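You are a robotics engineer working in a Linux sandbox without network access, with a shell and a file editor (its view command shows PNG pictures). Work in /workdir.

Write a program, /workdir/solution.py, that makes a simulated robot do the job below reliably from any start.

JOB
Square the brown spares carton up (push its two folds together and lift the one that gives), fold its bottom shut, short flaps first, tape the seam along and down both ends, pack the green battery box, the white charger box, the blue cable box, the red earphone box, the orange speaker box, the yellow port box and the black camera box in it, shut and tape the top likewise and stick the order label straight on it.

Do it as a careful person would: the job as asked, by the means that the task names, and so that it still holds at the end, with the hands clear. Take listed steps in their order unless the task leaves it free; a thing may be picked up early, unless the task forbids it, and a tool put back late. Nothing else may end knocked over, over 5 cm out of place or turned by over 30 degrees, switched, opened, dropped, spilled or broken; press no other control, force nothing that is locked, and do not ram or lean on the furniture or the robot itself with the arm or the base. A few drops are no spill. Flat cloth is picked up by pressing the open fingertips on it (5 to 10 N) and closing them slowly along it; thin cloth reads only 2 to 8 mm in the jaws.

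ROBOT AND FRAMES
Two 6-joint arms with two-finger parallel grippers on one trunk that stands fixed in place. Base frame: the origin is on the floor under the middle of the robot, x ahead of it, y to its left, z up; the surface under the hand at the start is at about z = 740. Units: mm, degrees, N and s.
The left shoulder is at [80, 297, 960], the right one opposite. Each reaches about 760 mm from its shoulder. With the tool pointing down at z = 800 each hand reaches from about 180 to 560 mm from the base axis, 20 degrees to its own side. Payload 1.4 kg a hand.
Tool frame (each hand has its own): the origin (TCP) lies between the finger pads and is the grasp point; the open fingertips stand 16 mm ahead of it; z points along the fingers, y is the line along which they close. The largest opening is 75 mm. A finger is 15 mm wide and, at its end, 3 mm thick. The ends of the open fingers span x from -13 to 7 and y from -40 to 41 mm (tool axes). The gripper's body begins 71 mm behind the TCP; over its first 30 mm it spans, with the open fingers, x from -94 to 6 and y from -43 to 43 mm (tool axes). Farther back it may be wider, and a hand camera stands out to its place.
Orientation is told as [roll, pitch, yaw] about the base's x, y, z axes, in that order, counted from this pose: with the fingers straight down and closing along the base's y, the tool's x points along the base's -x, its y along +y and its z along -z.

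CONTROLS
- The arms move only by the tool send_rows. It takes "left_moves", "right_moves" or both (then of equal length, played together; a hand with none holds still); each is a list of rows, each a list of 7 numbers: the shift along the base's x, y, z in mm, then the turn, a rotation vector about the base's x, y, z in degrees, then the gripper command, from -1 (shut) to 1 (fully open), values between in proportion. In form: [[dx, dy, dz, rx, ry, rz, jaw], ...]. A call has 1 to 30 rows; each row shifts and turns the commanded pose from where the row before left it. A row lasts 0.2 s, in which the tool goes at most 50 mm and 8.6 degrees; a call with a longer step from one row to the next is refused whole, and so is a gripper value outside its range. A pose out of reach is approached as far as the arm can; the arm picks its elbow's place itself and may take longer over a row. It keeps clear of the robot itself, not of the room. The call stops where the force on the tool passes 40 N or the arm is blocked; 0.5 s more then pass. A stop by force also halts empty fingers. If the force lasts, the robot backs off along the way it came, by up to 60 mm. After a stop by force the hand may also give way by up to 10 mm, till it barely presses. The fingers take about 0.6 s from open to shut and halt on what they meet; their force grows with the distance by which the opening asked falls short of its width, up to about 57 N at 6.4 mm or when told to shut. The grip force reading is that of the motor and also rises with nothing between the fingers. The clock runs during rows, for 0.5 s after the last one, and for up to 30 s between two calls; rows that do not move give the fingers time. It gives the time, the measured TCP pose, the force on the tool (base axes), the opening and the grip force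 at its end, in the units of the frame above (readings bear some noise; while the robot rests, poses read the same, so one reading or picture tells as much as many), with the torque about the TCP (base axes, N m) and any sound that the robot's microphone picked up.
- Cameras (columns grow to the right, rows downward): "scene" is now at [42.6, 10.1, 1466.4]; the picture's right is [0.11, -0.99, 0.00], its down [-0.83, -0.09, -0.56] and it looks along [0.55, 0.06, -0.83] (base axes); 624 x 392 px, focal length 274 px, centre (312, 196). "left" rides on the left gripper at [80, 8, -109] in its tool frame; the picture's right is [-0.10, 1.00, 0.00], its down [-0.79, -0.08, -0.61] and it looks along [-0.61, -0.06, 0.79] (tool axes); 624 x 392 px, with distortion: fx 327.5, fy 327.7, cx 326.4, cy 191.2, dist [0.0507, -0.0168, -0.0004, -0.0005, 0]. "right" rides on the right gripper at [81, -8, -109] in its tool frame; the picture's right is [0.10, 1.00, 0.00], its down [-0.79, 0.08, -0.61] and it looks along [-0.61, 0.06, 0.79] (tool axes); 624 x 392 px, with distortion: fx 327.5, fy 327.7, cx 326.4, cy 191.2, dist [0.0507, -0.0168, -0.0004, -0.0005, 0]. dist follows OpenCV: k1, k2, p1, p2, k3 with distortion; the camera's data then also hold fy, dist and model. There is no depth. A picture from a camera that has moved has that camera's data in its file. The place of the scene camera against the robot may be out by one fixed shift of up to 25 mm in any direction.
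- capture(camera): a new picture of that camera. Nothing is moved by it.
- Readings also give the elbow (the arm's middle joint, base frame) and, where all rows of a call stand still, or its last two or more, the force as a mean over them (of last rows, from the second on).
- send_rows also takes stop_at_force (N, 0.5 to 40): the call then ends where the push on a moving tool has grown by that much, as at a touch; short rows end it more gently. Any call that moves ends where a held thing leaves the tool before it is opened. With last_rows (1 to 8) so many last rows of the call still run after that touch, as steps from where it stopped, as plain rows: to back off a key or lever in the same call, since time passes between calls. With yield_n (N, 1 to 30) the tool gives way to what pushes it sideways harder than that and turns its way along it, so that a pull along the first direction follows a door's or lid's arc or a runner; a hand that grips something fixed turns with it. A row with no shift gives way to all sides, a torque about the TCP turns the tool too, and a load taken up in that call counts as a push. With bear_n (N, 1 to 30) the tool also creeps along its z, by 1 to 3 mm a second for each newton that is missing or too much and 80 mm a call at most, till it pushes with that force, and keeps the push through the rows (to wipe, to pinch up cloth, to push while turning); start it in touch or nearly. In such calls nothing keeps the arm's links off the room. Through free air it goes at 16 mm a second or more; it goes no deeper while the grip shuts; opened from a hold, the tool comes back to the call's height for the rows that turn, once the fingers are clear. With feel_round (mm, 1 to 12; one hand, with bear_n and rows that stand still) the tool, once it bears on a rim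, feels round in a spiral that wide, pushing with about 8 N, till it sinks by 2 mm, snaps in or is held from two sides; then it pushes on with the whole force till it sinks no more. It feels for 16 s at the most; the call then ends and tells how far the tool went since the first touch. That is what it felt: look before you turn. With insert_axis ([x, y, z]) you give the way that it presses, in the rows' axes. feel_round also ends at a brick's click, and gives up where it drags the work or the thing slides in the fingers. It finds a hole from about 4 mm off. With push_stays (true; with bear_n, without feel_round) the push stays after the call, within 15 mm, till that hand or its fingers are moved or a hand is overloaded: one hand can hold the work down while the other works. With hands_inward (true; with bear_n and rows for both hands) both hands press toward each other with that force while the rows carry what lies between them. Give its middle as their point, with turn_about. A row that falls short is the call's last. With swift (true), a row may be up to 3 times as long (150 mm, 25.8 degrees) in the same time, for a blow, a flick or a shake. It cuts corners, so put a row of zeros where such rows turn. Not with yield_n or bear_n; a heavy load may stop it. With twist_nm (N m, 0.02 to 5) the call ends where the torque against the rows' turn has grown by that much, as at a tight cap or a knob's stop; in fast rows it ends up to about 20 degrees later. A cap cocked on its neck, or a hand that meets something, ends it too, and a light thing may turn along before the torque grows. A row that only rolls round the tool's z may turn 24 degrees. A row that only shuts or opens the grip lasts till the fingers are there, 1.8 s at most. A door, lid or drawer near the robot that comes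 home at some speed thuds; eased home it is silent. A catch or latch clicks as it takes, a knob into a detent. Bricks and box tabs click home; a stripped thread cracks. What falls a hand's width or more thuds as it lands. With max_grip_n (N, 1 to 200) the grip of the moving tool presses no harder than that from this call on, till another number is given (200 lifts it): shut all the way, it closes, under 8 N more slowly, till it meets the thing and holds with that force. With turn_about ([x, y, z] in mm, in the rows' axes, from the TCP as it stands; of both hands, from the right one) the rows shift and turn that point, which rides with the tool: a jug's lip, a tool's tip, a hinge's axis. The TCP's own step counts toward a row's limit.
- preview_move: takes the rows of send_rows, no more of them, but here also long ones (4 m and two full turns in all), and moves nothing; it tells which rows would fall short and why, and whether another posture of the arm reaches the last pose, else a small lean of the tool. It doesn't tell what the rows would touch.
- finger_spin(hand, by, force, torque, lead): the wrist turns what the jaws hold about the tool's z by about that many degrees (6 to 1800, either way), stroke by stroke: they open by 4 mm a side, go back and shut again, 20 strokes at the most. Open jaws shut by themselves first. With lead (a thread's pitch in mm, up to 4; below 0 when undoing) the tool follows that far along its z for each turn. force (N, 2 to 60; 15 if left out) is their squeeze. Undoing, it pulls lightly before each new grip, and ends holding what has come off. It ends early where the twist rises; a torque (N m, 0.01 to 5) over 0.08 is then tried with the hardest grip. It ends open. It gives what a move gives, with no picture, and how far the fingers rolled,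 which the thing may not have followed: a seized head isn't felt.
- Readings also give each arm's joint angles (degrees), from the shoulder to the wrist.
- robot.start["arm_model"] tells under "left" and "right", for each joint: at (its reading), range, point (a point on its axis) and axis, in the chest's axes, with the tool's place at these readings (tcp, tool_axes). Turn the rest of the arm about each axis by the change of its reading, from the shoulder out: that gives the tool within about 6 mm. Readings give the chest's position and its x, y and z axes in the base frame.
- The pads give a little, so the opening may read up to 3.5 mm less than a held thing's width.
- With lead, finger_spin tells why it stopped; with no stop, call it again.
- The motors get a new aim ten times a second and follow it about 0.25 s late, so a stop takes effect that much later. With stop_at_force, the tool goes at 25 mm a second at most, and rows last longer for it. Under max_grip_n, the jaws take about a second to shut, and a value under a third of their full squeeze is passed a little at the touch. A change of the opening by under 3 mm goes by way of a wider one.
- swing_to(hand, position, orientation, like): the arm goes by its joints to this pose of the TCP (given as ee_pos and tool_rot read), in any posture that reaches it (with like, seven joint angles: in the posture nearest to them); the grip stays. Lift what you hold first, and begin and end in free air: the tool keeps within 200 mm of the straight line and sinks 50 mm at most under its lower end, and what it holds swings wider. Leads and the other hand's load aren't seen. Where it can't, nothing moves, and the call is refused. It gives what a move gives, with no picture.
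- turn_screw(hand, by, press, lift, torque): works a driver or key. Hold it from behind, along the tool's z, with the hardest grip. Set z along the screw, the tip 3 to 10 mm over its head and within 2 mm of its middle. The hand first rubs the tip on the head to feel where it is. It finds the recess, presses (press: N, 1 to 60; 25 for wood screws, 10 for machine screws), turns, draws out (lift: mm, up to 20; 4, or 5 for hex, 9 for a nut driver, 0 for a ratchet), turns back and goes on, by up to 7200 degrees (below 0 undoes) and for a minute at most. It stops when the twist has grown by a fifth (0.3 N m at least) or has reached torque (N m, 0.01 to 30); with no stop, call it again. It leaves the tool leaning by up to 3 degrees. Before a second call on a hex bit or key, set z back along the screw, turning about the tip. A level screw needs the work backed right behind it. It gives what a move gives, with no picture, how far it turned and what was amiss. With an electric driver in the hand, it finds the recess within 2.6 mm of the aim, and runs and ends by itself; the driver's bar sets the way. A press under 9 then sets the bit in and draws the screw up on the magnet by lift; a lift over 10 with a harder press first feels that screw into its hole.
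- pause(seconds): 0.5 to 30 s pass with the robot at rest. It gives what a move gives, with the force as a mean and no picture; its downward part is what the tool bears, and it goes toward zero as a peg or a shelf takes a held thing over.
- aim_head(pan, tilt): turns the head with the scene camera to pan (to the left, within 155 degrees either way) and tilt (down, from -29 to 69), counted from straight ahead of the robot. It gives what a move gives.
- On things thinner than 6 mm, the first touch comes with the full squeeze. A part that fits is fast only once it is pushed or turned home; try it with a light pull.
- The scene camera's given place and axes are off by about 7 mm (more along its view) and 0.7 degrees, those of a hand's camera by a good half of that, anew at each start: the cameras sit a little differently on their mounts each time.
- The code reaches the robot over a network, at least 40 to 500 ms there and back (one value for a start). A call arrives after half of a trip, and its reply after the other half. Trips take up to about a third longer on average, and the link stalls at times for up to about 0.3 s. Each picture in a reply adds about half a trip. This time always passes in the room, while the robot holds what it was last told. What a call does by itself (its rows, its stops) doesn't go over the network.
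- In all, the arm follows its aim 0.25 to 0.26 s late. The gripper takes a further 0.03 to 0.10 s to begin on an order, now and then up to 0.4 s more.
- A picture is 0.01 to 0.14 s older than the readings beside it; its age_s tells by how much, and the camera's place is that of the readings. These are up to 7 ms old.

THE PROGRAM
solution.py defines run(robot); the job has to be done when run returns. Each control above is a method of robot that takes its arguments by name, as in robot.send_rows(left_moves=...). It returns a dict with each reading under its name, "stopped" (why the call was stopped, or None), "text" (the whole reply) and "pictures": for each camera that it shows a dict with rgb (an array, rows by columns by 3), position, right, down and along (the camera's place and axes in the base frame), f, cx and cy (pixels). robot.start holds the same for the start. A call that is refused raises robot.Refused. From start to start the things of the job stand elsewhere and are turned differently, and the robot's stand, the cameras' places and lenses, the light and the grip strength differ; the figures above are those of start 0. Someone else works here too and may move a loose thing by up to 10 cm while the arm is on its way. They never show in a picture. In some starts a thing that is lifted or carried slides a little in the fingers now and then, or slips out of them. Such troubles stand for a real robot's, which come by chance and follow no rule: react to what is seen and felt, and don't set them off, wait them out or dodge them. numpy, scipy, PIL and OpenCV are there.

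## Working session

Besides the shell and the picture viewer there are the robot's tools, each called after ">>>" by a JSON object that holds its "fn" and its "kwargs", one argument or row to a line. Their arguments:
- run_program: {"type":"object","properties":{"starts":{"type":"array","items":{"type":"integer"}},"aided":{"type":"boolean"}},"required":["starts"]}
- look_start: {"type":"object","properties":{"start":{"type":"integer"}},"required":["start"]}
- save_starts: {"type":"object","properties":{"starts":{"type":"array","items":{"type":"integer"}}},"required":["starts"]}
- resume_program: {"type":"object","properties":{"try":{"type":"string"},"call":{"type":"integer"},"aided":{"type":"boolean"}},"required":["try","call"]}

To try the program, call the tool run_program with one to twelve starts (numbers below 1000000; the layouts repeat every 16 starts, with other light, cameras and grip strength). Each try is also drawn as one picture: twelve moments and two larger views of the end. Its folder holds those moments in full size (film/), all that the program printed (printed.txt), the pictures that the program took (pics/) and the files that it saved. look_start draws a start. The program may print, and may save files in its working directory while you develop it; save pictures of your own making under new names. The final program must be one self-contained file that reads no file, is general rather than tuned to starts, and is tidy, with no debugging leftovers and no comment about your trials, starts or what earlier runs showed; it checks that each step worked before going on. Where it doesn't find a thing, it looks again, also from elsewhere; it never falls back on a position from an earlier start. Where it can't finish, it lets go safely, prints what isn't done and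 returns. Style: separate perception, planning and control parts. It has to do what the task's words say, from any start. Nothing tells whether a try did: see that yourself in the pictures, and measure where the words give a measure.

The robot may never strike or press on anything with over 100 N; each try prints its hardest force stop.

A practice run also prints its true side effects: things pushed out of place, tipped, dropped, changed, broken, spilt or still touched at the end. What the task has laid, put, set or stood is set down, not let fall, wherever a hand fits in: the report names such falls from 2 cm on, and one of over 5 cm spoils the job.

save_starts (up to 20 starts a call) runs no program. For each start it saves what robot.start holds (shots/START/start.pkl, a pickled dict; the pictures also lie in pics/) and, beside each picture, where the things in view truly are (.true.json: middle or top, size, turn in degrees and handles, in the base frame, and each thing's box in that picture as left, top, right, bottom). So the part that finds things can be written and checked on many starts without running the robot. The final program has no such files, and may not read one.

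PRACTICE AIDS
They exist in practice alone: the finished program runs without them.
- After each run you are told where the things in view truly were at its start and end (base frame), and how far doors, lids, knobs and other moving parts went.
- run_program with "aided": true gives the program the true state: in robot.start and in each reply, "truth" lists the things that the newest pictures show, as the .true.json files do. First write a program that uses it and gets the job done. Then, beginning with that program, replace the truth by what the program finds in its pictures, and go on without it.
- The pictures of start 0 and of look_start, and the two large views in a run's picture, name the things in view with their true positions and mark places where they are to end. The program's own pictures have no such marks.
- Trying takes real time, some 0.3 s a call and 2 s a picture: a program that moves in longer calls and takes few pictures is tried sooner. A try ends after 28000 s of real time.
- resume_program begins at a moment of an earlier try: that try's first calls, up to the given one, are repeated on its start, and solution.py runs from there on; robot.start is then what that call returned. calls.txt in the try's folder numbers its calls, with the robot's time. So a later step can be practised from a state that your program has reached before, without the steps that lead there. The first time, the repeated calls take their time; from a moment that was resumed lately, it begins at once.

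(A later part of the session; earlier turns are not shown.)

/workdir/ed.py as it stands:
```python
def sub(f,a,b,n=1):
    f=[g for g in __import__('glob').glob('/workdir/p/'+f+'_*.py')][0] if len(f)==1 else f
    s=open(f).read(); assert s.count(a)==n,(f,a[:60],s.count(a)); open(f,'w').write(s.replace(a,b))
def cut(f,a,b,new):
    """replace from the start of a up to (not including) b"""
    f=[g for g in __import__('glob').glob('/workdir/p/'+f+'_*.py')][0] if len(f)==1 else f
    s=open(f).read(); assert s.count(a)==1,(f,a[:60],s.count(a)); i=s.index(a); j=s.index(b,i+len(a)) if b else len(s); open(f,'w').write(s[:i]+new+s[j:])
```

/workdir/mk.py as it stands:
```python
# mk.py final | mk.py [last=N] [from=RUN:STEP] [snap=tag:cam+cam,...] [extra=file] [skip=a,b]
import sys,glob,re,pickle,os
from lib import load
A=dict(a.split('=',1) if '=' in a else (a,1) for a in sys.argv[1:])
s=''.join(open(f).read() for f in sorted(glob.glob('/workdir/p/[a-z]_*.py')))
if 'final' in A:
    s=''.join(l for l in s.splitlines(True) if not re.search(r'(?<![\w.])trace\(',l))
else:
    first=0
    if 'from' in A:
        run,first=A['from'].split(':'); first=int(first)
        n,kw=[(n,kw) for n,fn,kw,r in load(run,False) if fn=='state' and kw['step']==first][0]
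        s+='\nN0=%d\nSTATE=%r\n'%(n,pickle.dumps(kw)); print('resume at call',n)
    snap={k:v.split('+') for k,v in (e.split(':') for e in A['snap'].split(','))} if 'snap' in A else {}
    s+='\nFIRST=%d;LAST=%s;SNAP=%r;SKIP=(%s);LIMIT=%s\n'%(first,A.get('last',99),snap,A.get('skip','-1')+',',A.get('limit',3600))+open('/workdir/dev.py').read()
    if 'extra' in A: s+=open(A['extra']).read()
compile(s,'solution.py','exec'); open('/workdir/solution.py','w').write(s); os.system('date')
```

```bash
cd /workdir && sed -n 420,801p p/i_job.py
```

```text
    def push_folds(self, first, last, brace, cage):
        """Push the flat carton's folds together, and lift the one that gives until the walls stand."""
        def squeeze(*states, ground=first, high=0.0, rest=0):
            states = [(max(corner, begin), force) for corner, force in states]
            self.rig.move(speed=50, turn=20, rest=rest, left=[brace(ground, *state, 0, high) for state in states],
                          right=[cage(ground, *state, 0, 0, np.interp(state[0], (12, 30), (raised, 0))) for state in states])
            trace("squeezed", raised, *HANDS)
        begin, raised = self.world.carton.corner, 3.5
        self.travel(2, left=brace(first, begin, 0, 8, 50), right=cage(first, begin, 0, 0, 12, 60))
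        self.check_carton()
        self.rig.move(speed=80, left=brace(first, begin, 0, 7, 12), right=cage(first, begin, 0, 0, 12, 12))
        # The fold gives most easily to a push near its top.
        for correction in range(4):
            self.rig.move(speed=30, left=brace(first, begin, 0, 3), right=cage(first, begin, 0, 0, 12, raised))
            squeeze((2, 3), (2, 3), (2, 6), (2, 6), rest=2)
            too_high = raised + self.arms["right"].miss[2] - 4.2
            if abs(too_high) < 1.5 or begin > 8 or correction == 3:
                break
            self.rig.move(speed=50, left=[brace(first, begin, 2), brace(first, begin, 0, 3)],
                          right=[cage(first, begin, force, 0, gap, raised) for force, gap in ((2, 0), (0, 12))])
            raised = np.clip(raised - 0.8 * too_high, -1, 10)
        for hardest in (21, 25):
            breaking = [(6, 10), *[(12, force) for force in (12, 15, 18, 18, hardest, hardest, hardest, hardest)]]
            squeeze(*[state for state in breaking + list(RISING) if state[0] >= min(begin, 50)])
            held_apart = (self.arms["left"].miss - self.arms["right"].miss) @ first.R[:, 1]
            if held_apart < -50 or max(np.linalg.norm(arm.miss) for arm in self.arms.values()) > 70:
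                raise Failed("the fingers have slipped off the carton's folds")
            if held_apart < 33:
                break
        else:
            raise Failed("the carton's fold does not give")
        squeeze((60, 5))
        squeeze((60, 5), high=20)
        squeeze((70, 4), (80, 4), (95, 3.5), ground=last, high=20)
        held = cage(last, 95, 3, 8)
        self.rig.move(left=[self.arms["left"].aim, brace(last, 95, 0, 25, 40), brace(last, 95, 0, 130, 150)], right=held)

    def stand(self, up):
        """Turn the carton over between the fingertips until its top points up (1) or down (-1), and see that it is still square."""
        for _ in range(8):
            carton = self.world.carton
            sheared = up < 0 and abs(carton.corner - 90) > (6 if carton.stands else 15)
            if sheared and carton.stands:
                self.true_up()
            elif sheared:
                self.square(creased=True)
            elif carton.askew or carton.pose.R[2, 2] * up < 0.5:
                self.turn_over()
            else:
                return
        raise Failed("the carton does not come to stand as it should")

    def turn_over(self):
        carton, (frames, pinches) = self.world.carton, self.planner.turning(self.work.p)
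        self.carry(frames, pinches)
        held = frames[0][0].inv() @ carton.pose
        guesses = [carton.at(frames[-1][0] @ Pose(R=rot_y(more)) @ held).on_table() for more in (0, -90, 90)]
        self.world.carton = guesses[0]
        self.see_carton(*guesses[:2 if carton.flaps.max() < 60 else 3])

    def carry(self, frames, pinches, force=7.0):
        """Pinch the carton by two walls and take it through frames, for as long as it stays between the fingers."""
        def ways(*states):
            return {hand: [pinch(*state) for state in states] for hand, pinch in pinches.items()}

        def holding():
            return max(np.linalg.norm(arm.miss) for arm in self.arms.values()) < 22
        first, last = frames[0], frames[-1]
        self.travel(2, **{hand: way[0] for hand, way in ways((*first, 0, 35)).items()})
        self.check_carton()
        self.rig.move(speed=35, **ways((*first, 0, 8), (*first, 0, 2), (*first, 2), (*first, 4), (*first, force), (*first, force)))
        trace("pinched", *HANDS)
        if not holding():
            raise Failed("the fingers have missed the carton's walls")
        for part in (frames[:-5], frames[-5:-3], frames[-3:]):
            self.rig.move(speed=80, turn=20, rest=2, **ways(*[(*frame, force) for frame in part]))
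            trace("carried", *HANDS)
            if not holding():
                last = (part[-1][0].shifted(UP * max(0, *[arm.miss[2] for arm in self.arms.values()])), part[-1][1])
                break
        self.rig.move(speed=45, **ways((*last, 2), (*last, 0, 4), (*last, 0, 35)))

    def true_up(self):
        """Pull the standing carton square."""
        if self.world.carton.askew:
            self.draw(level(*self.work.p, -90))
        carton = self.world.carton
        self.lead_by_flaps(self.planner.truing(self.work.p))
        self.world.carton = Carton(level(*self.work.p[:2], carton.pose.p[2]) @ carton.across.inv() @ carton.pose, 90, carton.flaps)
        self.see_carton(self.world.carton, carton)

    def draw(self, place, slack=1.0):
        """Bring the carton's middle to a place and its seam along that place's x: by a long flap if they stand up, or else by its walls."""
        for _ in range(4):
            carton = self.world.carton
            goal = Pose((*place.p[:2], carton.lid.p[2]), place.R)
            far, turn = carton.lid.gap(goal)
            if far < 22 * slack and turn < 7 * slack:
                return
            if carton.flaps[carton.upper][2:].max() < 15:
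                self.lead_by_flaps(self.planner.drawing(goal))
            else:
                frames = swivelling(carton.across, goal.p, goal.yaw + 90)
                self.carry(frames, self.planner.pinches(frames, TO_SWIVEL))
            self.world.carton = carton.at(goal @ carton.lid.inv() @ carton.pose)
            self.see_carton(self.world.carton, carton)
        raise Failed("the carton does not come to its place")

    def lead_by_flaps(self, ways):
        """Grip a flap at the start of each hand's way and, if the jaws have caught it, lead it to the way's end."""
        def at(index, jaw, high=0.0):
            return {hand: way[index].opened(jaw).shifted(UP * high) for hand, way in ways.items()}
        self.travel(3, **{"right": resting("right"), **at(0, 50, 45)})
        self.rig.move(speed=80, **at(0, 50))
        self.rig.move(rest=3, grip=self.FULL_GRIP, **at(0, 0))
        caught = min(self.arms[hand].width for hand in ways) > 0.7
        if caught:
            self.rig.move(speed=60, turn=20, rest=1, **ways)
        trace("flap", *ways)
        self.rig.move(rest=3, **at(-1 if caught else 0, 50))
        self.rig.move(**at(-1 if caught else 0, 50, 50))

    # ---- shutting and taping an end

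    def fold_short(self):
        """Fold the short flaps in, well past shut, and hold them there so that they come to rest shut."""
        lid = self.world.carton.lid
        folds = self.planner.short_folds(lid)

        def ways(states):
            return {hand: [fold(lid, *state) for state in states] for hand, fold in folds.items()}
        self.travel(2, **{hand: way[0] for hand, way in ways(SHORT_FOLD).items()})
        self.check_carton()
        self.rig.move(speed=65, **ways(SHORT_FOLD))
        trace("overbent", *HANDS)
        self.rig.pause(12)
        self.rig.move(speed=100, **ways(SHORT_RELEASE))
        standing, self.world.carton = self.world.carton, self.world.carton.folded(90, 90, 0, 0)
        self.see_carton(self.world.carton, standing)
        if self.world.carton.flaps[standing.upper][:2].min() < 60:
            raise Failed("the short flaps do not stay down")

    def move_gun(self, place, suits=lambda gun: True):
        """Lay the gun in a place, unless it already lies near it in a way that suits."""
        if self.world.gun is None:
            self.seek_gun()
        for _ in range(3):
            far, turn = self.world.gun.gap(place)
            if far < (20 if suits(self.world.gun) else 8) and turn < 8:
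                return
            grasp, _ = self.planner.carry_grasp([self.world.gun, place])
            self.take_gun(grasp)
            self.put_gun(grasp, place)
            self.seek_gun()
        raise Failed("the gun does not come to lie in its place")

    def put_gun_back(self):
        if self.gun_home is not None:
            self.move_gun(self.gun_home)

    def fold_long(self, lid):
        """Fold both long flaps down, and leave the left hand holding them."""
        folds, begin = self.planner.long_folds(lid), np.clip(self.world.carton.flaps[self.world.carton.upper][2:].min() - 5, 0, 75)
        self.travel(2, **{hand: fold(lid, 0, 0, 40) for hand, fold in folds.items()})
        self.check_carton()
        self.rig.move(speed=60, **{hand: [fold(lid, begin / 2, 0, 20), fold(lid, begin, 0, 8)] for hand, fold in folds.items()})
        forces = dict.fromkeys(HANDS, 4.0)
        for angle in [angle for angle in (8, 20, 35, 50, 65, 80, 90, 90, 90) if angle > begin]:
            self.rig.move(speed=50, **{hand: fold(lid, angle, forces[hand], 4) for hand, fold in folds.items()})
            trace("long", angle, *HANDS)
            if angle == 90 and max(arm.miss[2] for arm in self.arms.values()) < 10:
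                break
            forces = {hand: np.clip(forces[hand] + 0.8 * arm.lacking(unit(arm.aim.push)), 2, 10) for hand, arm in self.arms.items()}
        else:
            raise Failed("the long flaps do not go down")
        self.world.carton = self.world.carton.folded(90, 90, 90, 90)
        straddle = partial(straddling, folds["left"].args[-1], lid)
        self.rig.move(speed=40, rest=2, left=[straddle(*state) for state in STRADDLE])
        off = self.arms["right"].aim.pushing((0, 0, 0))
        self.rig.move(speed=80, right=[off, off.shifted(lid.R @ (0, -60, 40))])
        trace("held", "left")

    def tape(self):
        if self.world.carton.flaps[self.world.carton.upper].min() > 80 and self.is_taped():
            return
        self.draw(self.work, slack=1.6)
        lid = self.world.carton.lid
        self.move_gun(self.gun_parking, lambda gun: self.planner.tape_grasp(lid, gun)[1] > 0)
        grasp, _ = self.planner.tape_grasp(lid, self.world.gun)
        steady, _ = self.planner.steady(lid, grasp)
        trace("taping", self.planner.tape_grasp(lid, self.world.gun)[1], grasp.R[0, 2], self.planner.steady(lid, grasp)[1], steady.args[:2])
        self.fold_long(lid)
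        self.take_gun(grasp)
        self.tape_far_end(grasp, lid)
        self.tape_seam(grasp, lid, steady)
        self.travel(left=resting("left"))
        self.put_gun(grasp, self.gun_parking)
        if not self.is_taped():
            raise Failed("the tape does not cover the seam and both ends")

    def is_taped(self):
        """Whether the tape shows along the seam and down both ends."""
        cameras, lid = self.see_carton(), self.world.carton.lid
        end = Carton.LONG / 2 + Carton.CARD
        self.go_alone("right", self.planner.view_from("right", lid((end, 0, -25)), 300, lid.R[:, 0], 53))
        lines = ((cameras, (-115, 0, 0), (115, 0, 0)), (cameras[:2], (-end, 0, -8), (-end, 0, -34)),
                 ([self.look("right")], (end, 0, -10), (end, 0, -34)))
        shares = [max(tape_share(camera, lid, *line) for camera in seen_by) for seen_by, *line in lines]
        trace("taped", shares)
        return min(shares) > 0.84

    def tape_far_end(self, grasp, lid):
        """Stick the tape to the far wall, against the left hand's hold, and roll it up and over the edge."""
        hold, right, way = self.arms["left"].aim, self.arms["right"], partial(stroke, grasp, lid)

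        def holding(*pushes):
            return [hold.pushing(hold.push + lid.R[:, 0] * push) for push in pushes]
        self.travel(right=way(TAPE_APPROACH)[0])
        self.rig.move(speed=60, right=way(TAPE_APPROACH))
        trace("stroke", lid, "near")
        self.rig.listen()
        self.rig.move(speed=35, rest=2, right=way(TAPE_STICK), left=holding(0, 1, 2, 3))
        trace("stroke", lid, "stuck")
        at_wall = right.point
        self.rig.move(speed=35, right=way(TAPE_UP[:1]))
        heard = self.rig.listen()
        if "rip" not in heard + self.roll(35, right=way(TAPE_UP[1:]), left=holding(3, 2, 1, 0)):
            raise Failed("the tape has not taken on the carton")
        trace("stroke", lid, "up")
        self.tape_over_edge(way, lambda: (at_wall - right.point) @ lid.R[:, 0])
        trace("stroke", lid, "over")
        for back in ((), TAPE_BACK):
            if "rip" in self.roll(35, right=way([*back, *TAPE_ON])) and np.linalg.norm(right.miss) < 40:
                return
            trace("stroke", lid, "dry")
        raise Failed("the tape has not taken on the flaps")

    def tape_over_edge(self, way, beyond_wall):
        """Bring the roller over the far edge in small steps, and press it down by degrees once it is on the flaps.

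        Pressed down too soon, it rolls back off their ends; but the tape tears if it is drawn far without pressure.
        """
        along, push = 124.0, 0.0
        for _ in range(16):
            self.roll(35, right=way([(along, 11 if push else 14 + 0.24 * (124 - along), 22, 0, -push)]))
            trace("edge", along, push, beyond_wall(), "right")
            if beyond_wall() < 24:
                along, push = max(along - 5, 75), push if beyond_wall() > 17 else 0.0
            elif push < 6:
                along, push = along - 2, push + 2
            else:
                return
        raise Failed("the gun does not get over the carton's edge")

    def tape_seam(self, grasp, lid, steady):
        """With the flaps held by the tape, take the left hand aside, and roll along the seam and on over the near end."""
        hold = self.arms["left"].aim
        aside = [hold.pushing(-UP * 3), hold.shifted(lid.R @ (-5, 0, 12)), hold.shifted(lid.R @ (-20, 80, 20)),
                 steady().shifted(lid.R @ (-40, 40, 25)), steady().shifted(UP * 12)]
        trace("stroke", lid, "on")
        self.rig.move(speed=100, left=aside)
        self.rig.move(speed=40, left=[steady(2), steady(6), steady(10)])
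        self.roll(60, right=stroke(grasp, lid, TAPE_ALONG))
        trace("stroke", lid, "along")
        felt = lid.shifted(UP * np.clip(self.arms["right"].miss[2], -8, 3))
        self.tape_near_end(grasp, felt, steady)
        self.rig.move(speed=80, left=[steady(), *aside[:2:-1]])

    def tape_near_end(self, grasp, lid, steady):
        """Feel for the lid's near edge with the roller, roll down the wall against the left hand's hold, and cut."""
        self.roll(30, right=stroke(grasp, lid, TAPE_OUT), left=steady(14))
        for _ in range(3):
            trace("stroke", lid, "out")
            if self.arms["right"].miss[2] < 8:
                break
            lid = lid @ Pose((-6, 0, -2))
            self.roll(30, right=stroke(grasp, lid, TAPE_OUT[-1:]))
        self.rig.move(speed=32, right=stroke(grasp, lid, TAPE_IN), left=[steady(14, -push) for push in (1, 2, 3)])
        trace("stroke", lid, "down")
        for aim in stroke(grasp, lid, TAPE_CUT):
            if "snap" in self.rig.listen():
                break
            self.rig.move(turn=15, right=aim)
        self.rig.move(speed=50, right=stroke(grasp, lid, TAPE_LEAVE), left=steady(14))

    def roll(self, speed, **ways):
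        """A move during which the tape has to stay whole.  Returns what is heard."""
        self.rig.move(speed=speed, **ways)
        heard = self.rig.listen()
        if "snap" in heard:
            raise Failed("the tape has torn")
        return heard

    # ---- packing and labelling

    def pack(self, name):
        """Put a box into the carton.  It is in once the jaws have held it all the way to its place there."""
        if name not in self.world.boxes and self.has_fallen_in(name):
            return
        for _ in range(6):
            chosen = self.take_box(name, self.planner.packing)
            if chosen or not (self.shift(self.box(name), [], self.planner) or self.unblock(self.box(name))):
                break
        if chosen is None:
            raise Failed(f"the {name} box cannot be taken as it lies")
        hand, _, place, way = chosen
        self.check_carton()
        self.put(hand, way)
        self.world.packed[name] = place.at(self.world.carton.lid.inv() @ place.pose)
        trace("stowed", self.world.packed[name].pose.p, place)

    def has_fallen_in(self, name):
        """Look for a box that is lost, in the carton and on the table.  Returns whether it is in the carton."""
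        lid = self.world.carton.lid
        expected = Box(name, lid.shifted(-UP * 80))
        self.go_alone("left", self.planner.view_from("left", expected.pose.p, 370, UP, 0))
        score, box = find_packed(self.look("left"), lid, expected, self.world.packed.values())
        trace("packed", (score, box), lid.inv()(box.pose.p))
        if score < 0.65:
            try:
                self.seek_boxes([name])
                return False
            except Failed:
                if score < 0.2:
                    raise
        self.world.packed[name] = box.at(lid.inv() @ box.pose)
        return True

    def unblock(self, box):
        """Move one of the boxes that lie in front of or beside a box.  Returns whether there was any way to."""
        zones = [self.planner.lane(box), Block(box.pose, box.size + 70)]
        others = [other for other in self.world.boxes.values() if other is not box and Solids(zones).clearance(other.balls) < 0]
        return any(self.shift(other, zones, self.planner) for other in sorted(others, key=lambda other: other.pose.p[0]))

    def label(self):
        label = find_label(self.look_closely("right", self.world.feeder.p, 300), self.world.feeder, 110, range(-30, 31, 3))
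        if label is None:
            raise Failed("the label is not on its feeder")
        self.world.feeder, carton = label, self.world.carton
        spot, hold, dab = self.planner.label_moves(carton.lid)
        self.take_label(partial(hold, label))
        scene = self.look("scene")
        if has_moved(scene, carton):
            self.world.carton = find_carton([scene], [carton], 120) or carton
        place = self.world.carton.lid @ spot
        self.lay_label(partial(hold, place), partial(dab, place))
        self.press_label(partial(dab, place))
        stuck = next(filter(None, (find_label(camera, place, 40, range(-30, 31, 3)) for camera in self.see_carton())), None)
        if stuck is None or abs(wrap(stuck.yaw - self.world.carton.lid.yaw, 180)) > 8:
            raise Failed("the label does not lie straight on the carton")

    def take_label(self, hold):
        approach, lift = ([hold(*state) for state in states] for states in (LABEL_APPROACH, LABEL_LIFT))
        self.travel(right=approach[0])
        self.rig.move(speed=80, right=approach[:2])
        self.rig.move(speed=30, rest=1, right=approach[2:])
        trace("round label", "right")
        self.rig.move(rest=3, right=lift[:1])
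        self.rig.move(speed=80, right=lift)

    def lay_label(self, hold, dab):
        """Lay the label's far end on the carton, pin it there with the left hand, and let the near end go."""
        laying, leaving = ([hold(*state) for state in states] for states in (LABEL_LAY, LABEL_LEAVE))
        self.travel(2, right=laying[0], left=dab(45, 60, 60))
        trace("label held", "right")
        self.rig.move(speed=40, right=laying)
        self.rig.move(speed=50, rest=2, left=[dab(42, 0, 22), dab(42, 0, 1), dab(42, 0, 0, 5)])
        self.rig.move(speed=40, rest=3, right=[leaving[0].opened(0), leaving[0]])
        self.rig.move(speed=30, right=leaving)
        self.travel(right=resting("right"))

    def press_label(self, dab):
        last = (42, 0)
        for spot in LABEL_DABS:
            self.rig.move(speed=70, rest=1, left=[dab(*last), dab(*last, 12), dab(*spot, 12), dab(*spot), dab(*spot, 0, 5)])
            last = spot
        self.rig.move(speed=70, left=[dab(*last), dab(*last, 60)])


def run(robot):
    Job(robot).run()
```

```bash
cd /workdir && grep -n "WARN" -B12 fake.py | head -70; diff p_v2/f_moves.py p/f_moves.py
```

```text
30-def find_board(c,t): return D['job'].world.board
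31-_play=Rig.play
32-def play(self,tracks,**o):
33-    worst=(99,);lim=(99,)
34-    for k in range(0,len(list(tracks.values())[0]),2):
35-        B={}
36-        for h,a in self.arms.items():
37-            aim=tracks[h][k] if h in tracks else a.aim; q=a.kin.inverse(aim.pose)
38-            if q is None: return _play(self,tracks,**o)
39-            q=q+a.give(q,aim); B[h]=a.balls(q,aim.jaw)
40-            if h in tracks: lim=min(lim,(a.kin.margin(q),h,fmt(q)),(Solids(World().room()).clearance(B[h]),h,'body'))
41-        worst=min(worst,(between(*B.values()),k))
42:    if worst[0]<5.5: say('WARN arms %.0f'%worst[0])
43:    if lim[0]<0: say('WARN limit %.0f %s %s'%lim)
34c34
<     return touch(ground((0, Carton.LONG / 2 + 5 + gap - inset, high)), R, ground.R @ push)
---
>     return touch(ground((0, Carton.LONG / 2 + 5 + gap - inset, high + 8 * sin(abs(pitch)) - 1.4)), R, ground.R @ push)
47,51c47,50
< # Ways to pinch the carton: the jaws' opening, the middle between the hands, and the length and the slope of the line between them.
< # Held behind its middle, the carton goes over by its own weight.  Open fingertips lie side by side, and press it square.
< TO_RAISE, TO_TIP = (0, (-28, 0, 0), Carton.LONG, -0.04), (0, (-40, 0, -8), Carton.LONG, 0)
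< TO_SWIVEL, TO_SQUARE = (0, (0, 0, 22), Carton.LONG, 0), (70, (0, 0, 25), Carton.LONG, 0)
< BY_LONG_WALLS = (0, (0, 0, 22), Carton.WIDE, 0)
---
> # Ways to pinch the carton: the middle between the hands, and the length and the slope of the line between them.
> # Held behind its middle, the carton goes over by its own weight.
> TO_RAISE, TO_TIP = ((-28, 0, 0), Carton.LONG, -0.04), ((-40, 0, -8), Carton.LONG, 0)
> TO_SWIVEL, BY_LONG_WALLS = ((0, 0, 22), Carton.LONG, 0), ((0, 0, 22), Carton.WIDE, 0)
56,57c55
<     side, (jaw, middle, length, slope) = SIDE[hand], hold
<     R = frame.R @ from_rpy(-side * lean, min(first, last - turned), 0) @ rot_z(side * 90 if jaw else 0)
---
>     side, (middle, length, slope) = SIDE[hand], hold
60c58
<     return touch(point, R, force * (0.06 * UP - frame.R @ outward), jaw)
---
>     return touch(point, frame.R @ from_rpy(-side * lean, min(first, last - turned), 0), force * (0.06 * UP - frame.R @ outward))
88c86
< def folding_short(hand, tilt, lid, *state):
---
> def folding_short(hand, tilt, lid, angle, *state):
92c90
<     return folding(hinge, lid.R @ rot_x(tilt) @ from_rpy(0, -22, 90 - 90 * side), 63, *state)
---
>     return folding(hinge, lid.R @ rot_x(tilt) @ from_rpy(0, -22, 90 - 90 * side), np.interp(angle, (65, 110), (69, 63)), angle, *state)
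95c93
< SHORT_FOLD = ((0, 0, 50), (0, 0, 25), (20, 1, 16), (40, 2, 11), (65, 3, 8), (90, 3, 6), (110, 3, 8), (130, 3, 10), (147, 3, 11))
---
> SHORT_FOLD = ((0, 0, 50), (0, 0, 25), (20, 2, 16), (40, 3, 11), (65, 3.5, 8), (90, 3, 6), (110, 3, 8), (130, 3, 10), (147, 3, 11))
123,125c121,123
< def gripping_flap(side, pitch, lid, high=0.0, jaw=0.0):
<     """The jaws over the edge of a long flap that stands up."""
<     return Aim(lid @ Pose((0, side * (Carton.WIDE + Carton.CARD) / 2, Carton.FLAP - 15 + high), from_rpy(0, pitch, 0)), jaw)
---
> def gripping_flap(aside, pitch, end, slant=0.0, high=0.0, jaw=0.0):
>     """The jaws over the edge of a flap that stands up, so far along the y of a level frame on the carton's upper end."""
>     return Aim(end @ Pose((0, aside, Carton.FLAP - 15 + high), from_rpy(0, pitch, slant)), jaw)
155,157c153,154
< TAPE_OVER = tuple((124 - 5 * step, 14 + 1.2 * step, 22) for step in range(9))
< TAPE_ON = ((80, 12, 22, 0, -6),)
< TAPE_BACK = ((114, 12, 22, 0, -6), (114, 12, 22, 0, -7))
---
> TAPE_ON = ((72, 12, 22, 0, -6),)
> TAPE_BACK = ((105, 12, 22, 0, -6), (105, 12, 22, 0, -7))
```

```bash
cd /workdir && cat p/h_control.py
```

```text
# ======================================================================================================
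# Control
# ======================================================================================================

class Arm(ArmModel):
    """Turns aims into commands that allow for the arm's errors, its friction and its softness."""

    FRICTION = vec(0.42, 1.12, 1.0, 1.0, 1.1, 0.97)
    DROOP = vec(0, 0.18, 0.1, 0, 0, 0)

    def __init__(self, hand, start):
        super().__init__(hand)
        self.nominal = Kinematics(hand)
        self.read(start)
        self.mount = self.read_pose.inv() @ Camera(start["pictures"][hand]).pose
        self.restart(self.width)

    def read(self, readings):
        self.joints = np.delete(np.array(readings[self.hand + "_joint angles"], float), 2)
        self.read_pose = Pose(readings[self.hand + "_ee_pos"], from_rpy(*readings[self.hand + "_tool_rot"]))
        self.width = readings[self.hand + "_gripper_width"]

    def restart(self, jaw):
        """Go on from the measured pose, as the robot does after a stop."""
        self.command, self.sent, self.wanted = self.read_pose, self.joints, self.joints
        self.lead, self.lag = np.zeros(6), np.zeros(6)
        self.aim = Aim(self.kin.forward(self.wanted), jaw)

    def correct(self, errors):
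        self.errors, self.kin = errors, Kinematics(self.hand, errors)
        self.aim = Aim(self.kin.forward(self.wanted), self.aim.jaw)

    def trim(self):
        """Up to the next journey, make up for what more friction than usual holds the joints back by.  The hand must be free."""
        self.lag = np.clip(self.lag + 0.9 * (self.wanted - self.angles), -1, 1)

    @property
    def torque(self):
        """What the joints exert beyond the arm's own weight and friction."""
        return np.radians(self.sent - self.joints - self.lead * self.FRICTION - self.lag + self.DROOP) * self.STIFFNESS

    @property
    def angles(self):
        return self.joints - slack(self.joints, self.lead) - self.FLEX * self.torque

    @property
    def pose(self):
        return self.kin.forward(self.angles)

    @property
    def point(self):
        """Where the working point is."""
        return self.pose(self.aim.at)

    @property
    def miss(self):
        """From where the working point should be to where it is."""
        return self.point - self.aim.pose(self.aim.at)

    @property
    def strain(self):
        """How far the command lies beyond the aim."""
        return self.command.gap(self.aim.pose)[0]

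    def push(self):
        """The force that the hand exerts at its working point."""
        trust = 1 / (np.radians(self.FRICTION) * self.STIFFNESS)
        levers = self.levers(self.angles, self.aim.at)
        return np.linalg.lstsq(levers * trust[:, None], (self.torque - self.burden(self.angles)) * trust, rcond=None)[0]

    def lacking(self, direction):
        """The further force along a direction that would bring the working point to its aim."""
        levers = self.levers(self.angles, self.aim.at) @ direction
        return -self.miss @ direction / np.sum(1000 * levers ** 2 / self.STIFFNESS)

    def step_to(self, aim):
        """The shift and the turn of the command that lead on to an aim."""
        q = self.kin.inverse(aim.pose)
        if self.kin.margin(q) < -6:
            raise Failed(f"the {self.hand} hand cannot reach {aim.pose.p.round()}")
        self.lead = np.clip(self.lead + (q - self.wanted) / 0.25, -1, 1)
        self.wanted, self.aim = q, aim
        q = q + slack(q, self.lead) + self.lead * self.FRICTION + self.lag - self.DROOP + self.give(q, aim)
        self.sent = np.clip(q, self.kin.LOW + vec(1, 1, 17, 0.5, 1, 1), self.kin.HIGH - 0.5)
        before, self.command = self.command, self.nominal.forward(self.sent)
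        return np.r_[self.command.p - before.p, to_rotvec(self.command.R @ before.R.T)]


class Rig:
    """Both arms."""

    ROW_TIME, ROWS, SETTLING, ROW_SHIFT, ROW_TURN = 0.2, 30, 2, 49.0, 8.4

    def __init__(self, robot):
        self.robot, self.heard = robot, ""
        self.arms = {hand: Arm(hand, robot.start) for hand in HANDS}
        self.adrift = set()

    def call(self, control, **arguments):
        try:
            return getattr(self.robot, control)(**arguments)
        except self.robot.Refused as refusal:
            raise Failed(f"the robot has refused a call: {refusal}") from None

    def take(self, reply):
        self.heard += str(reply.get("heard", ""))
        for arm in self.arms.values():
            arm.read(reply)
        return reply

    def play(self, tracks, **options):
        """Play one aim a row for each hand in tracks."""
        for hand, track in tracks.items():
            kin = self.arms[hand].kin
            if min(kin.margin(kin.inverse(aim.pose)) for aim in track) < -6:
                raise Failed(f"a move of the {hand} hand leads out of its reach")
        rows, strains = {hand: [] for hand in tracks}, []
        for aims in zip(*tracks.values()):
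            steps = [self.arms[hand].step_to(aim) for hand, aim in zip(tracks, aims)]
            parts = 1 + int(max(max(np.linalg.norm(s[:3]) / self.ROW_SHIFT, np.linalg.norm(s[3:]) / self.ROW_TURN) for s in steps))
            for hand, aim, step in zip(tracks, aims, steps):
                rows[hand] += [[*map(float, step / parts), float(np.clip(2 * aim.jaw / OPEN - 1, -1, 1))]] * parts
            strains += [max(self.arms[hand].strain for hand in tracks)] * parts
        ends = self.call_ends(strains)
        for first, last in zip([0] + ends, ends):
            settling = self.SETTLING if last < len(strains) else 0
            self.send({hand: rows[hand][first:last] + [[0.0] * 6 + rows[hand][last - 1][6:]] * settling for hand in rows}, options)

    def call_ends(self, strains):
        """After which rows the calls of a long move end: where no arm sags much, or the robot takes it to be blocked."""
        ends, count = [0], len(strains)
        while count - ends[-1] > self.ROWS:
            last = ends[-1] + self.ROWS - self.SETTLING
            ends.append(min(range(last, max(min(count - self.ROWS, last - 8), ends[-1] + 1) - 1, -1), key=lambda end: max(strains[end - 1], 25)))
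        return ends[1:] + [count]

    def send(self, rows, options):
        reply = self.take(self.call("send_rows", **{hand + "_moves": rows[hand] for hand in rows}, **options))
        halted = [hand for hand in HANDS if reply["stopped"] or f"{hand} hand out of reach" in reply["text"]]
        for hand in halted:
            arm = self.arms[hand]
            arm.restart((rows[hand][-1][6] + 1) * OPEN / 2 if hand in rows else arm.aim.jaw)
            self.adrift.add(hand)
            if f"({hand} hand): the held thing left" in reply["text"]:
                arm.load = Load()
        if halted:
            raise Failed(reply["stopped"] or f"the {halted[0]} hand fell short of its way")

    def move(self, speed=120.0, turn=36.0, rest=0, grip=None, **ways):
        """Lead hands through their aims on straight lines, in step with each other, and rest for some rows."""
        ways = {hand: [way] if isinstance(way, Aim) else list(way) for hand, way in ways.items()}
        tracks = {hand: [self.arms[hand].aim] for hand in ways}
        for index in range(max(map(len, ways.values()))):
            legs = {hand: (tracks[hand][-1], way[min(index, len(way) - 1)]) for hand, way in ways.items()}
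            gaps = [a.pose.gap(b.pose) for a, b in legs.values()]
            count = 1 + int(max(max(far / speed, angle / turn) for far, angle in gaps) / self.ROW_TIME)
            for hand, (a, b) in legs.items():
                tracks[hand] += [a.toward(b, (k + 1) / count) for k in range(count)]
        self.play({hand: track[1:] + track[-1:] * rest for hand, track in tracks.items()}, **({"max_grip_n": grip} if grip else {}))

    def follow(self, paths, jaws, rest=1):
        """Lead hands along paths of postures, easing in and out."""
        length = max(len(path) for path in paths.values()) - 1
        count = math.ceil(length / 2) + 2
        pace = np.minimum(np.minimum(np.arange(count) + 1.5, np.arange(count)[::-1] + 0.8), 3)
        tracks = {}
        for hand, path in paths.items():
            self.arms[hand].lag = np.zeros(6)
            places = np.cumsum(pace) / pace.sum() * (len(path) - 1)
            postures = np.column_stack([np.interp(places, np.arange(len(path)), joint) for joint in path.T])
            tracks[hand] = [Aim(self.arms[hand].kin.forward(q), jaws[hand]) for q in postures]
        self.play({hand: track + track[-1:] * rest for hand, track in tracks.items()})

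    def jaws(self, hand, opening, grip=None):
        """Open or shut a hand where it is.  Returns the opening that it comes to."""
        self.move(rest=3, grip=grip, **{hand: self.arms[hand].aim.opened(opening)})
        return self.arms[hand].width

    def listen(self):
        """What has been heard since the last time."""
        heard, self.heard = self.heard, ""
        return heard

    def pause(self, seconds):
        self.take(self.call("pause", seconds=seconds))

    def anchor(self, hand):
        """After a stop, make the robot's commanded pose the same as the one reckoned here.  The hand must be in free air."""
        if hand in self.adrift:
            arm = self.arms[hand]
            orientation = Rotation.from_matrix(arm.command.R @ TOOL_DOWN).as_euler("xyz", degrees=True)
            self.take(self.call("swing_to", hand=hand, position=arm.command.p.tolist(), orientation=orientation.tolist(),
                                like=np.insert(arm.sent, 2, 0).tolist()))
            self.adrift.remove(hand)

    def aim_head(self, pan, tilt):
        self.take(self.call("aim_head", pan=pan, tilt=tilt))

    def picture(self, camera):
        return self.call("capture", camera=camera)["pictures"][camera]
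```

```bash
cd /workdir && cat > e1.py <<'EOF'
from ed import *
sub('f', "np.interp(angle, (65, 110), (69, 63))", "np.interp(angle, (50, 90), (69, 63))")
sub('f', "(65, 3.5, 8)", "(65, 3, 8)")
EOF
PYTHONPATH=. python3 e1.py && OMP_NUM_THREADS=1 timeout 400 python3 fake.py 0:6 'WARN|failed' | head -30
```

```text
(no output)
```

```bash
cd /workdir && tail -2 /tmp/dry0.txt && python3 mk.py limit=2400
```

```text
The order is packed, taped and labelled.
END 0: 1036s 383 calls 92 pics cpu 5
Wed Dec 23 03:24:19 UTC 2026
```

>>> {"fn": "run_program", "kwargs": {
  "starts": [72,73,74,75,76,77,78,79,80,81,82,83]
}}

```text
start 72: the program ran to its end; ended at 1152 s after 541 calls; force stops 0; side effects: none; picture: runs/072_start72/film.png
truly, at the start (base frame, mm): brown spares carton middle [387.0, 98.0, 742.0], turned -89.0 degrees; green battery box middle [584.0, 106.0, 749.0], turned -150.0 degrees; brown spares carton inside top [342.0, 97.0, 828.0], turned -89.0 degrees; white charger box middle [265.0, 300.0, 757.0], turned -74.0 degrees; blue cable box middle [436.0, 268.0, 752.0], turned -98.0 degrees; red earphone box middle [364.0, 380.0, 754.0], turned -163.0 degrees; orange speaker box middle [585.0, 222.0, 753.0], turned 178.0 degrees; yellow port box middle [310.0, -267.0, 750.0], turned -60.0 degrees; black camera box middle [575.0, 364.0, 751.0], turned 25.0 degrees; order label middle [651.0, -319.0, 815.0], turned -134.0 degrees; brown spares carton back bottom flap middle [295.0, -73.0, 752.0], turned to 0.0 degrees (shut 90.0, open 0.0); brown spares carton back wall middle [389.0, -72.0, 752.0], turned to 178.0 degrees (shut 90.0, open 0.0); brown spares carton front bottom flap middle [293.0, 96.0, 742.0], turned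 to 0.0 degrees (shut 90.0, open 0.0); brown spares carton left bottom flap middle [296.0, 132.0, 749.0], turned to 0.0 degrees (shut 90.0, open 0.0); brown spares carton left wall middle [386.0, 133.0, 749.0], turned to 2.0 degrees (shut 90.0, open 0.0); brown spares carton back top flap middle [482.0, -71.0, 752.0], turned to 0.0 degrees (shut 90.0, open 0.0)
truly, at the end (base frame, mm): brown spares carton middle [461.0, 101.0, 792.0], turned -29.0 degrees; order label middle [418.0, -28.0, 845.0], turned -119.0 degrees; brown spares carton left top flap middle [352.0, 63.0, 839.0], turned to 90.0 degrees (shut 90.0, open 0.0); red tape gun middle [394.0, -304.0, 769.0], turned 5.0 degrees; brown spares carton left wall middle [314.0, 83.0, 792.0], turned to 88.5 degrees (shut 90.0, open 0.0); brown spares carton front top flap middle [440.0, 63.0, 843.0], turned to 90.2 degrees (shut 90.0, open 0.0); brown spares carton back top flap middle [401.0, -15.0, 843.0], turned to 90.2 degrees (shut 90.0, open 0.0); brown spares carton back wall middle [381.0, -53.0, 792.0], turned to 91.5 degrees (shut 90.0, open 0.0); brown spares carton left bottom flap middle [352.0, 63.0, 745.0], turned to 89.7 degrees (shut 90.0, open 0.0); brown spares carton right top flap middle [489.0, -15.0, 839.0], turned to 90.0 degrees (shut 90.0, open 0.0)
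truly, parts that move: brown spares carton back bottom flap turns from 90 (shut) to 0 (open) degrees: 0 at the start, -1.5 to 90.3 on the way, 90 at the end; brown spares carton back wall turns from 90 (shut) to 0 (open) degrees: 178 at the start, 45 to 178 on the way, 91.5 at the end; brown spares carton front bottom flap turns from 90 (shut) to 0 (open) degrees: 0 at the start, -1.5 to 90.3 on the way, 90 at the end; brown spares carton left bottom flap turns from 90 (shut) to 0 (open) degrees: 0 at the start, 0 to 148.7 on the way, 89.7 at the end; brown spares carton left wall turns from 90 (shut) to 0 (open) degrees: 2 at the start, 2 to 135 on the way, 88.5 at the end; brown spares carton back top flap turns from 90 (shut) to 0 (open) degrees: 0 at the start, -1.5 to 90.3 on the way, 90.2 at the end; brown spares carton left top flap turns from 90 (shut) to 0 (open) degrees: 0 at the start, -1.5 to 145.9 on the way, 90 at the end; brown spares carton front top flap turns from 90 (shut) to 0 (open) degrees: 0 at the start, 0 to 90.3 on the way, 90.2 at the end
Drawing back, as the tape has torn.
The order is packed, taped and labelled.
#541 1151s end real 995 cpu 17

start 73: the program ran to its end; ended at 1560 s after 798 calls; force stops 0; side effects: none; picture: runs/072_start73/film.png
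truly, at the start (base frame, mm): brown spares carton middle [514.0, -56.0, 742.0], turned -88.0 degrees; green battery box middle [501.0, 157.0, 749.0], turned -89.0 degrees; brown spares carton inside top [470.0, -58.0, 828.0], turned -88.0 degrees; white charger box middle [382.0, 141.0, 757.0], turned -61.0 degrees; blue cable box middle [596.0, 129.0, 752.0], turned 21.0 degrees; red earphone box middle [398.0, 241.0, 754.0], turned -26.0 degrees; orange speaker box middle [646.0, 226.0, 753.0], turned -30.0 degrees; yellow port box middle [400.0, -434.0, 750.0], turned -97.0 degrees; black camera box middle [512.0, 246.0, 751.0], turned -87.0 degrees; brown spares carton back bottom flap middle [428.0, -230.0, 752.0], turned to 0.0 degrees (shut 90.0, open 0.0); brown spares carton front bottom flap middle [421.0, -60.0, 742.0], turned to 0.0 degrees (shut 90.0, open 0.0); brown spares carton left bottom flap middle [423.0, -25.0, 749.0], turned to 0.0 degrees (shut 90.0, open 0.0); brown spares carton back wall middle [522.0, -226.0, 752.0], turned to 178.0 degrees (shut 90.0, open 0.0); brown spares carton left wall middle [513.0, -21.0, 749.0], turned to 2.0 degrees (shut 90.0, open 0.0); brown spares carton back top flap middle [615.0, -222.0, 752.0], turned to -0.0 degrees (shut 90.0, open 0.0); open hand-over box middle [610.0, 450.0, 782.0], turned 0.0 degrees
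truly, at the end (base frame, mm): brown spares carton middle [474.0, 55.0, 792.0], turned -30.0 degrees; order label middle [428.0, -70.0, 845.0], turned -121.0 degrees; brown spares carton back top flap middle [409.0, -58.0, 843.0], turned to 90.2 degrees (shut 90.0, open 0.0); brown spares carton left top flap middle [362.0, 19.0, 839.0], turned to 90.0 degrees (shut 90.0, open 0.0); brown spares carton back wall middle [387.0, -96.0, 792.0], turned to 90.3 degrees (shut 90.0, open 0.0); brown spares carton left wall middle [325.0, 41.0, 792.0], turned to 89.7 degrees (shut 90.0, open 0.0); brown spares carton front top flap middle [452.0, 17.0, 843.0], turned to 90.1 degrees (shut 90.0, open 0.0); brown spares carton right top flap middle [498.0, -60.0, 839.0], turned to 90.0 degrees (shut 90.0, open 0.0); red tape gun middle [499.0, -457.0, 769.0], turned 2.0 degrees
truly, parts that move: brown spares carton back bottom flap turns from 90 (shut) to 0 (open) degrees: 0 at the start, 0 to 90.3 on the way, 90 at the end; brown spares carton front bottom flap turns from 90 (shut) to 0 (open) degrees: 0 at the start, -0.6 to 90.3 on the way, 90 at the end; brown spares carton left bottom flap turns from 90 (shut) to 0 (open) degrees: 0 at the start, 0 to 145.5 on the way, 89.7 at the end; brown spares carton back wall turns from 90 (shut) to 0 (open) degrees: 178 at the start, 45 to 178 on the way, 90.3 at the end; brown spares carton left wall turns from 90 (shut) to 0 (open) degrees: 2 at the start, 2 to 135 on the way, 89.7 at the end; brown spares carton back top flap turns from 90 (shut) to 0 (open) degrees: -0 at the start, -1.3 to 90.3 on the way, 90.2 at the end; brown spares carton left top flap turns from 90 (shut) to 0 (open) degrees: 0 at the start, -1.5 to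 141.3 on the way, 90 at the end; brown spares carton front top flap turns from 90 (shut) to 0 (open) degrees: 0 at the start, 0 to 90.3 on the way, 90.1 at the end
Drawing back, as the gun does not come to lie in its place.
Drawing back, as the gun does not come to lie in its place.
Drawing back, as the gun does not come to lie in its place.
#551 1067s !! the left forearm leant on something, up to 4 N
#552 1069s !! the left forearm leant on something, up to 4 N
Drawing back, as the gun has moved.
Drawing back, as the label does not lie straight on the carton.
#745 1459s !! right hand out of reach, approached as far as the arm can: row 6 (row 6: joint 4 at its end (1 is at the shoulder); short by 9.0 mm and 0.0 degrees)
While drawing back, the right hand fell short of its way.
The order is packed, taped and labelled.
#798 1559s end real 1247 cpu 24

start 74: the program ran to its end; ended at 1189 s after 540 calls; force stops 0; side effects: none; picture: runs/072_start74/film.png
truly, at the start (base frame, mm): brown spares carton middle [435.0, 95.0, 742.0], turned -90.0 degrees; green battery box middle [506.0, 274.0, 749.0], turned 47.0 degrees; brown spares carton inside top [390.0, 95.0, 828.0], turned -90.0 degrees; white charger box middle [635.0, 372.0, 757.0], turned 108.0 degrees; blue cable box middle [637.0, 126.0, 752.0], turned 145.0 degrees; red earphone box middle [317.0, 343.0, 754.0], turned -175.0 degrees; orange speaker box middle [418.0, 407.0, 753.0], turned 38.0 degrees; yellow port box middle [334.0, -258.0, 750.0], turned -87.0 degrees; black camera box middle [650.0, 221.0, 751.0], turned -41.0 degrees; order label middle [671.0, -288.0, 815.0], turned -132.0 degrees; brown spares carton left bottom flap middle [345.0, 130.0, 749.0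], turned to 0.0 degrees (shut 90.0, open 0.0); brown spares carton back bottom flap middle [341.0, -75.0, 752.0], turned to 0.0 degrees (shut 90.0, open 0.0); brown spares carton front bottom flap middle [341.0, 95.0, 742.0], turned to 0.0 degrees (shut 90.0, open 0.0); brown spares carton left wall middle [435.0, 130.0, 749.0], turned to 2.0 degrees (shut 90.0, open 0.0); brown spares carton back wall middle [435.0, -75.0, 752.0], turned to 178.0 degrees (shut 90.0, open 0.0); brown spares carton left top flap middle [525.0, 130.0, 749.0], turned to 0.0 degrees (shut 90.0, open 0.0)
truly, at the end (base frame, mm): brown spares carton middle [474.0, 102.0, 792.0], turned -29.0 degrees; order label middle [426.0, -27.0, 845.0], turned -120.0 degrees; brown spares carton left top flap middle [366.0, 64.0, 839.0], turned to 90.0 degrees (shut 90.0, open 0.0); brown spares carton left wall middle [327.0, 84.0, 792.0], turned to 88.6 degrees (shut 90.0, open 0.0); brown spares carton front top flap middle [453.0, 65.0, 843.0], turned to 90.2 degrees (shut 90.0, open 0.0); red tape gun middle [450.0, -306.0, 769.0], turned 5.0 degrees; brown spares carton back top flap middle [415.0, -14.0, 843.0], turned to 90.3 degrees (shut 90.0, open 0.0); brown spares carton back wall middle [394.0, -52.0, 792.0], turned to 91.4 degrees (shut 90.0, open 0.0); brown spares carton right top flap middle [502.0, -13.0, 839.0], turned to 90.0 degrees (shut 90.0, open 0.0)
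truly, parts that move: brown spares carton left bottom flap turns from 90 (shut) to 0 (open) degrees: 0 at the start, 0 to 147 on the way, 89.7 at the end; brown spares carton back bottom flap turns from 90 (shut) to 0 (open) degrees: 0 at the start, -1.5 to 90.3 on the way, 90 at the end; brown spares carton front bottom flap turns from 90 (shut) to 0 (open) degrees: 0 at the start, -1.5 to 90.3 on the way, 90 at the end; brown spares carton left wall turns from 90 (shut) to 0 (open) degrees: 2 at the start, 2 to 135 on the way, 88.6 at the end; brown spares carton back wall turns from 90 (shut) to 0 (open) degrees: 178 at the start, 45 to 178 on the way, 91.4 at the end; brown spares carton left top flap turns from 90 (shut) to 0 (open) degrees: 0 at the start, -1.2 to 145.9 on the way, 90 at the end; brown spares carton front top flap turns from 90 (shut) to 0 (open) degrees: 0 at the start, 0 to 90.3 on the way, 90.2 at the end; brown spares carton back top flap turns from 90 (shut) to 0 (open) degrees: 0 at the start, -1.9 to 90.3 on the way, 90.3 at the end
Drawing back, as the left hand has missed its grasp.
The order is packed, taped and labelled.
#540 1188s end real 1040 cpu 17

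start 75: the program ran to its end; ended at 1134 s after 504 calls; force stops 0; side effects: none; picture: runs/072_start75/film.png
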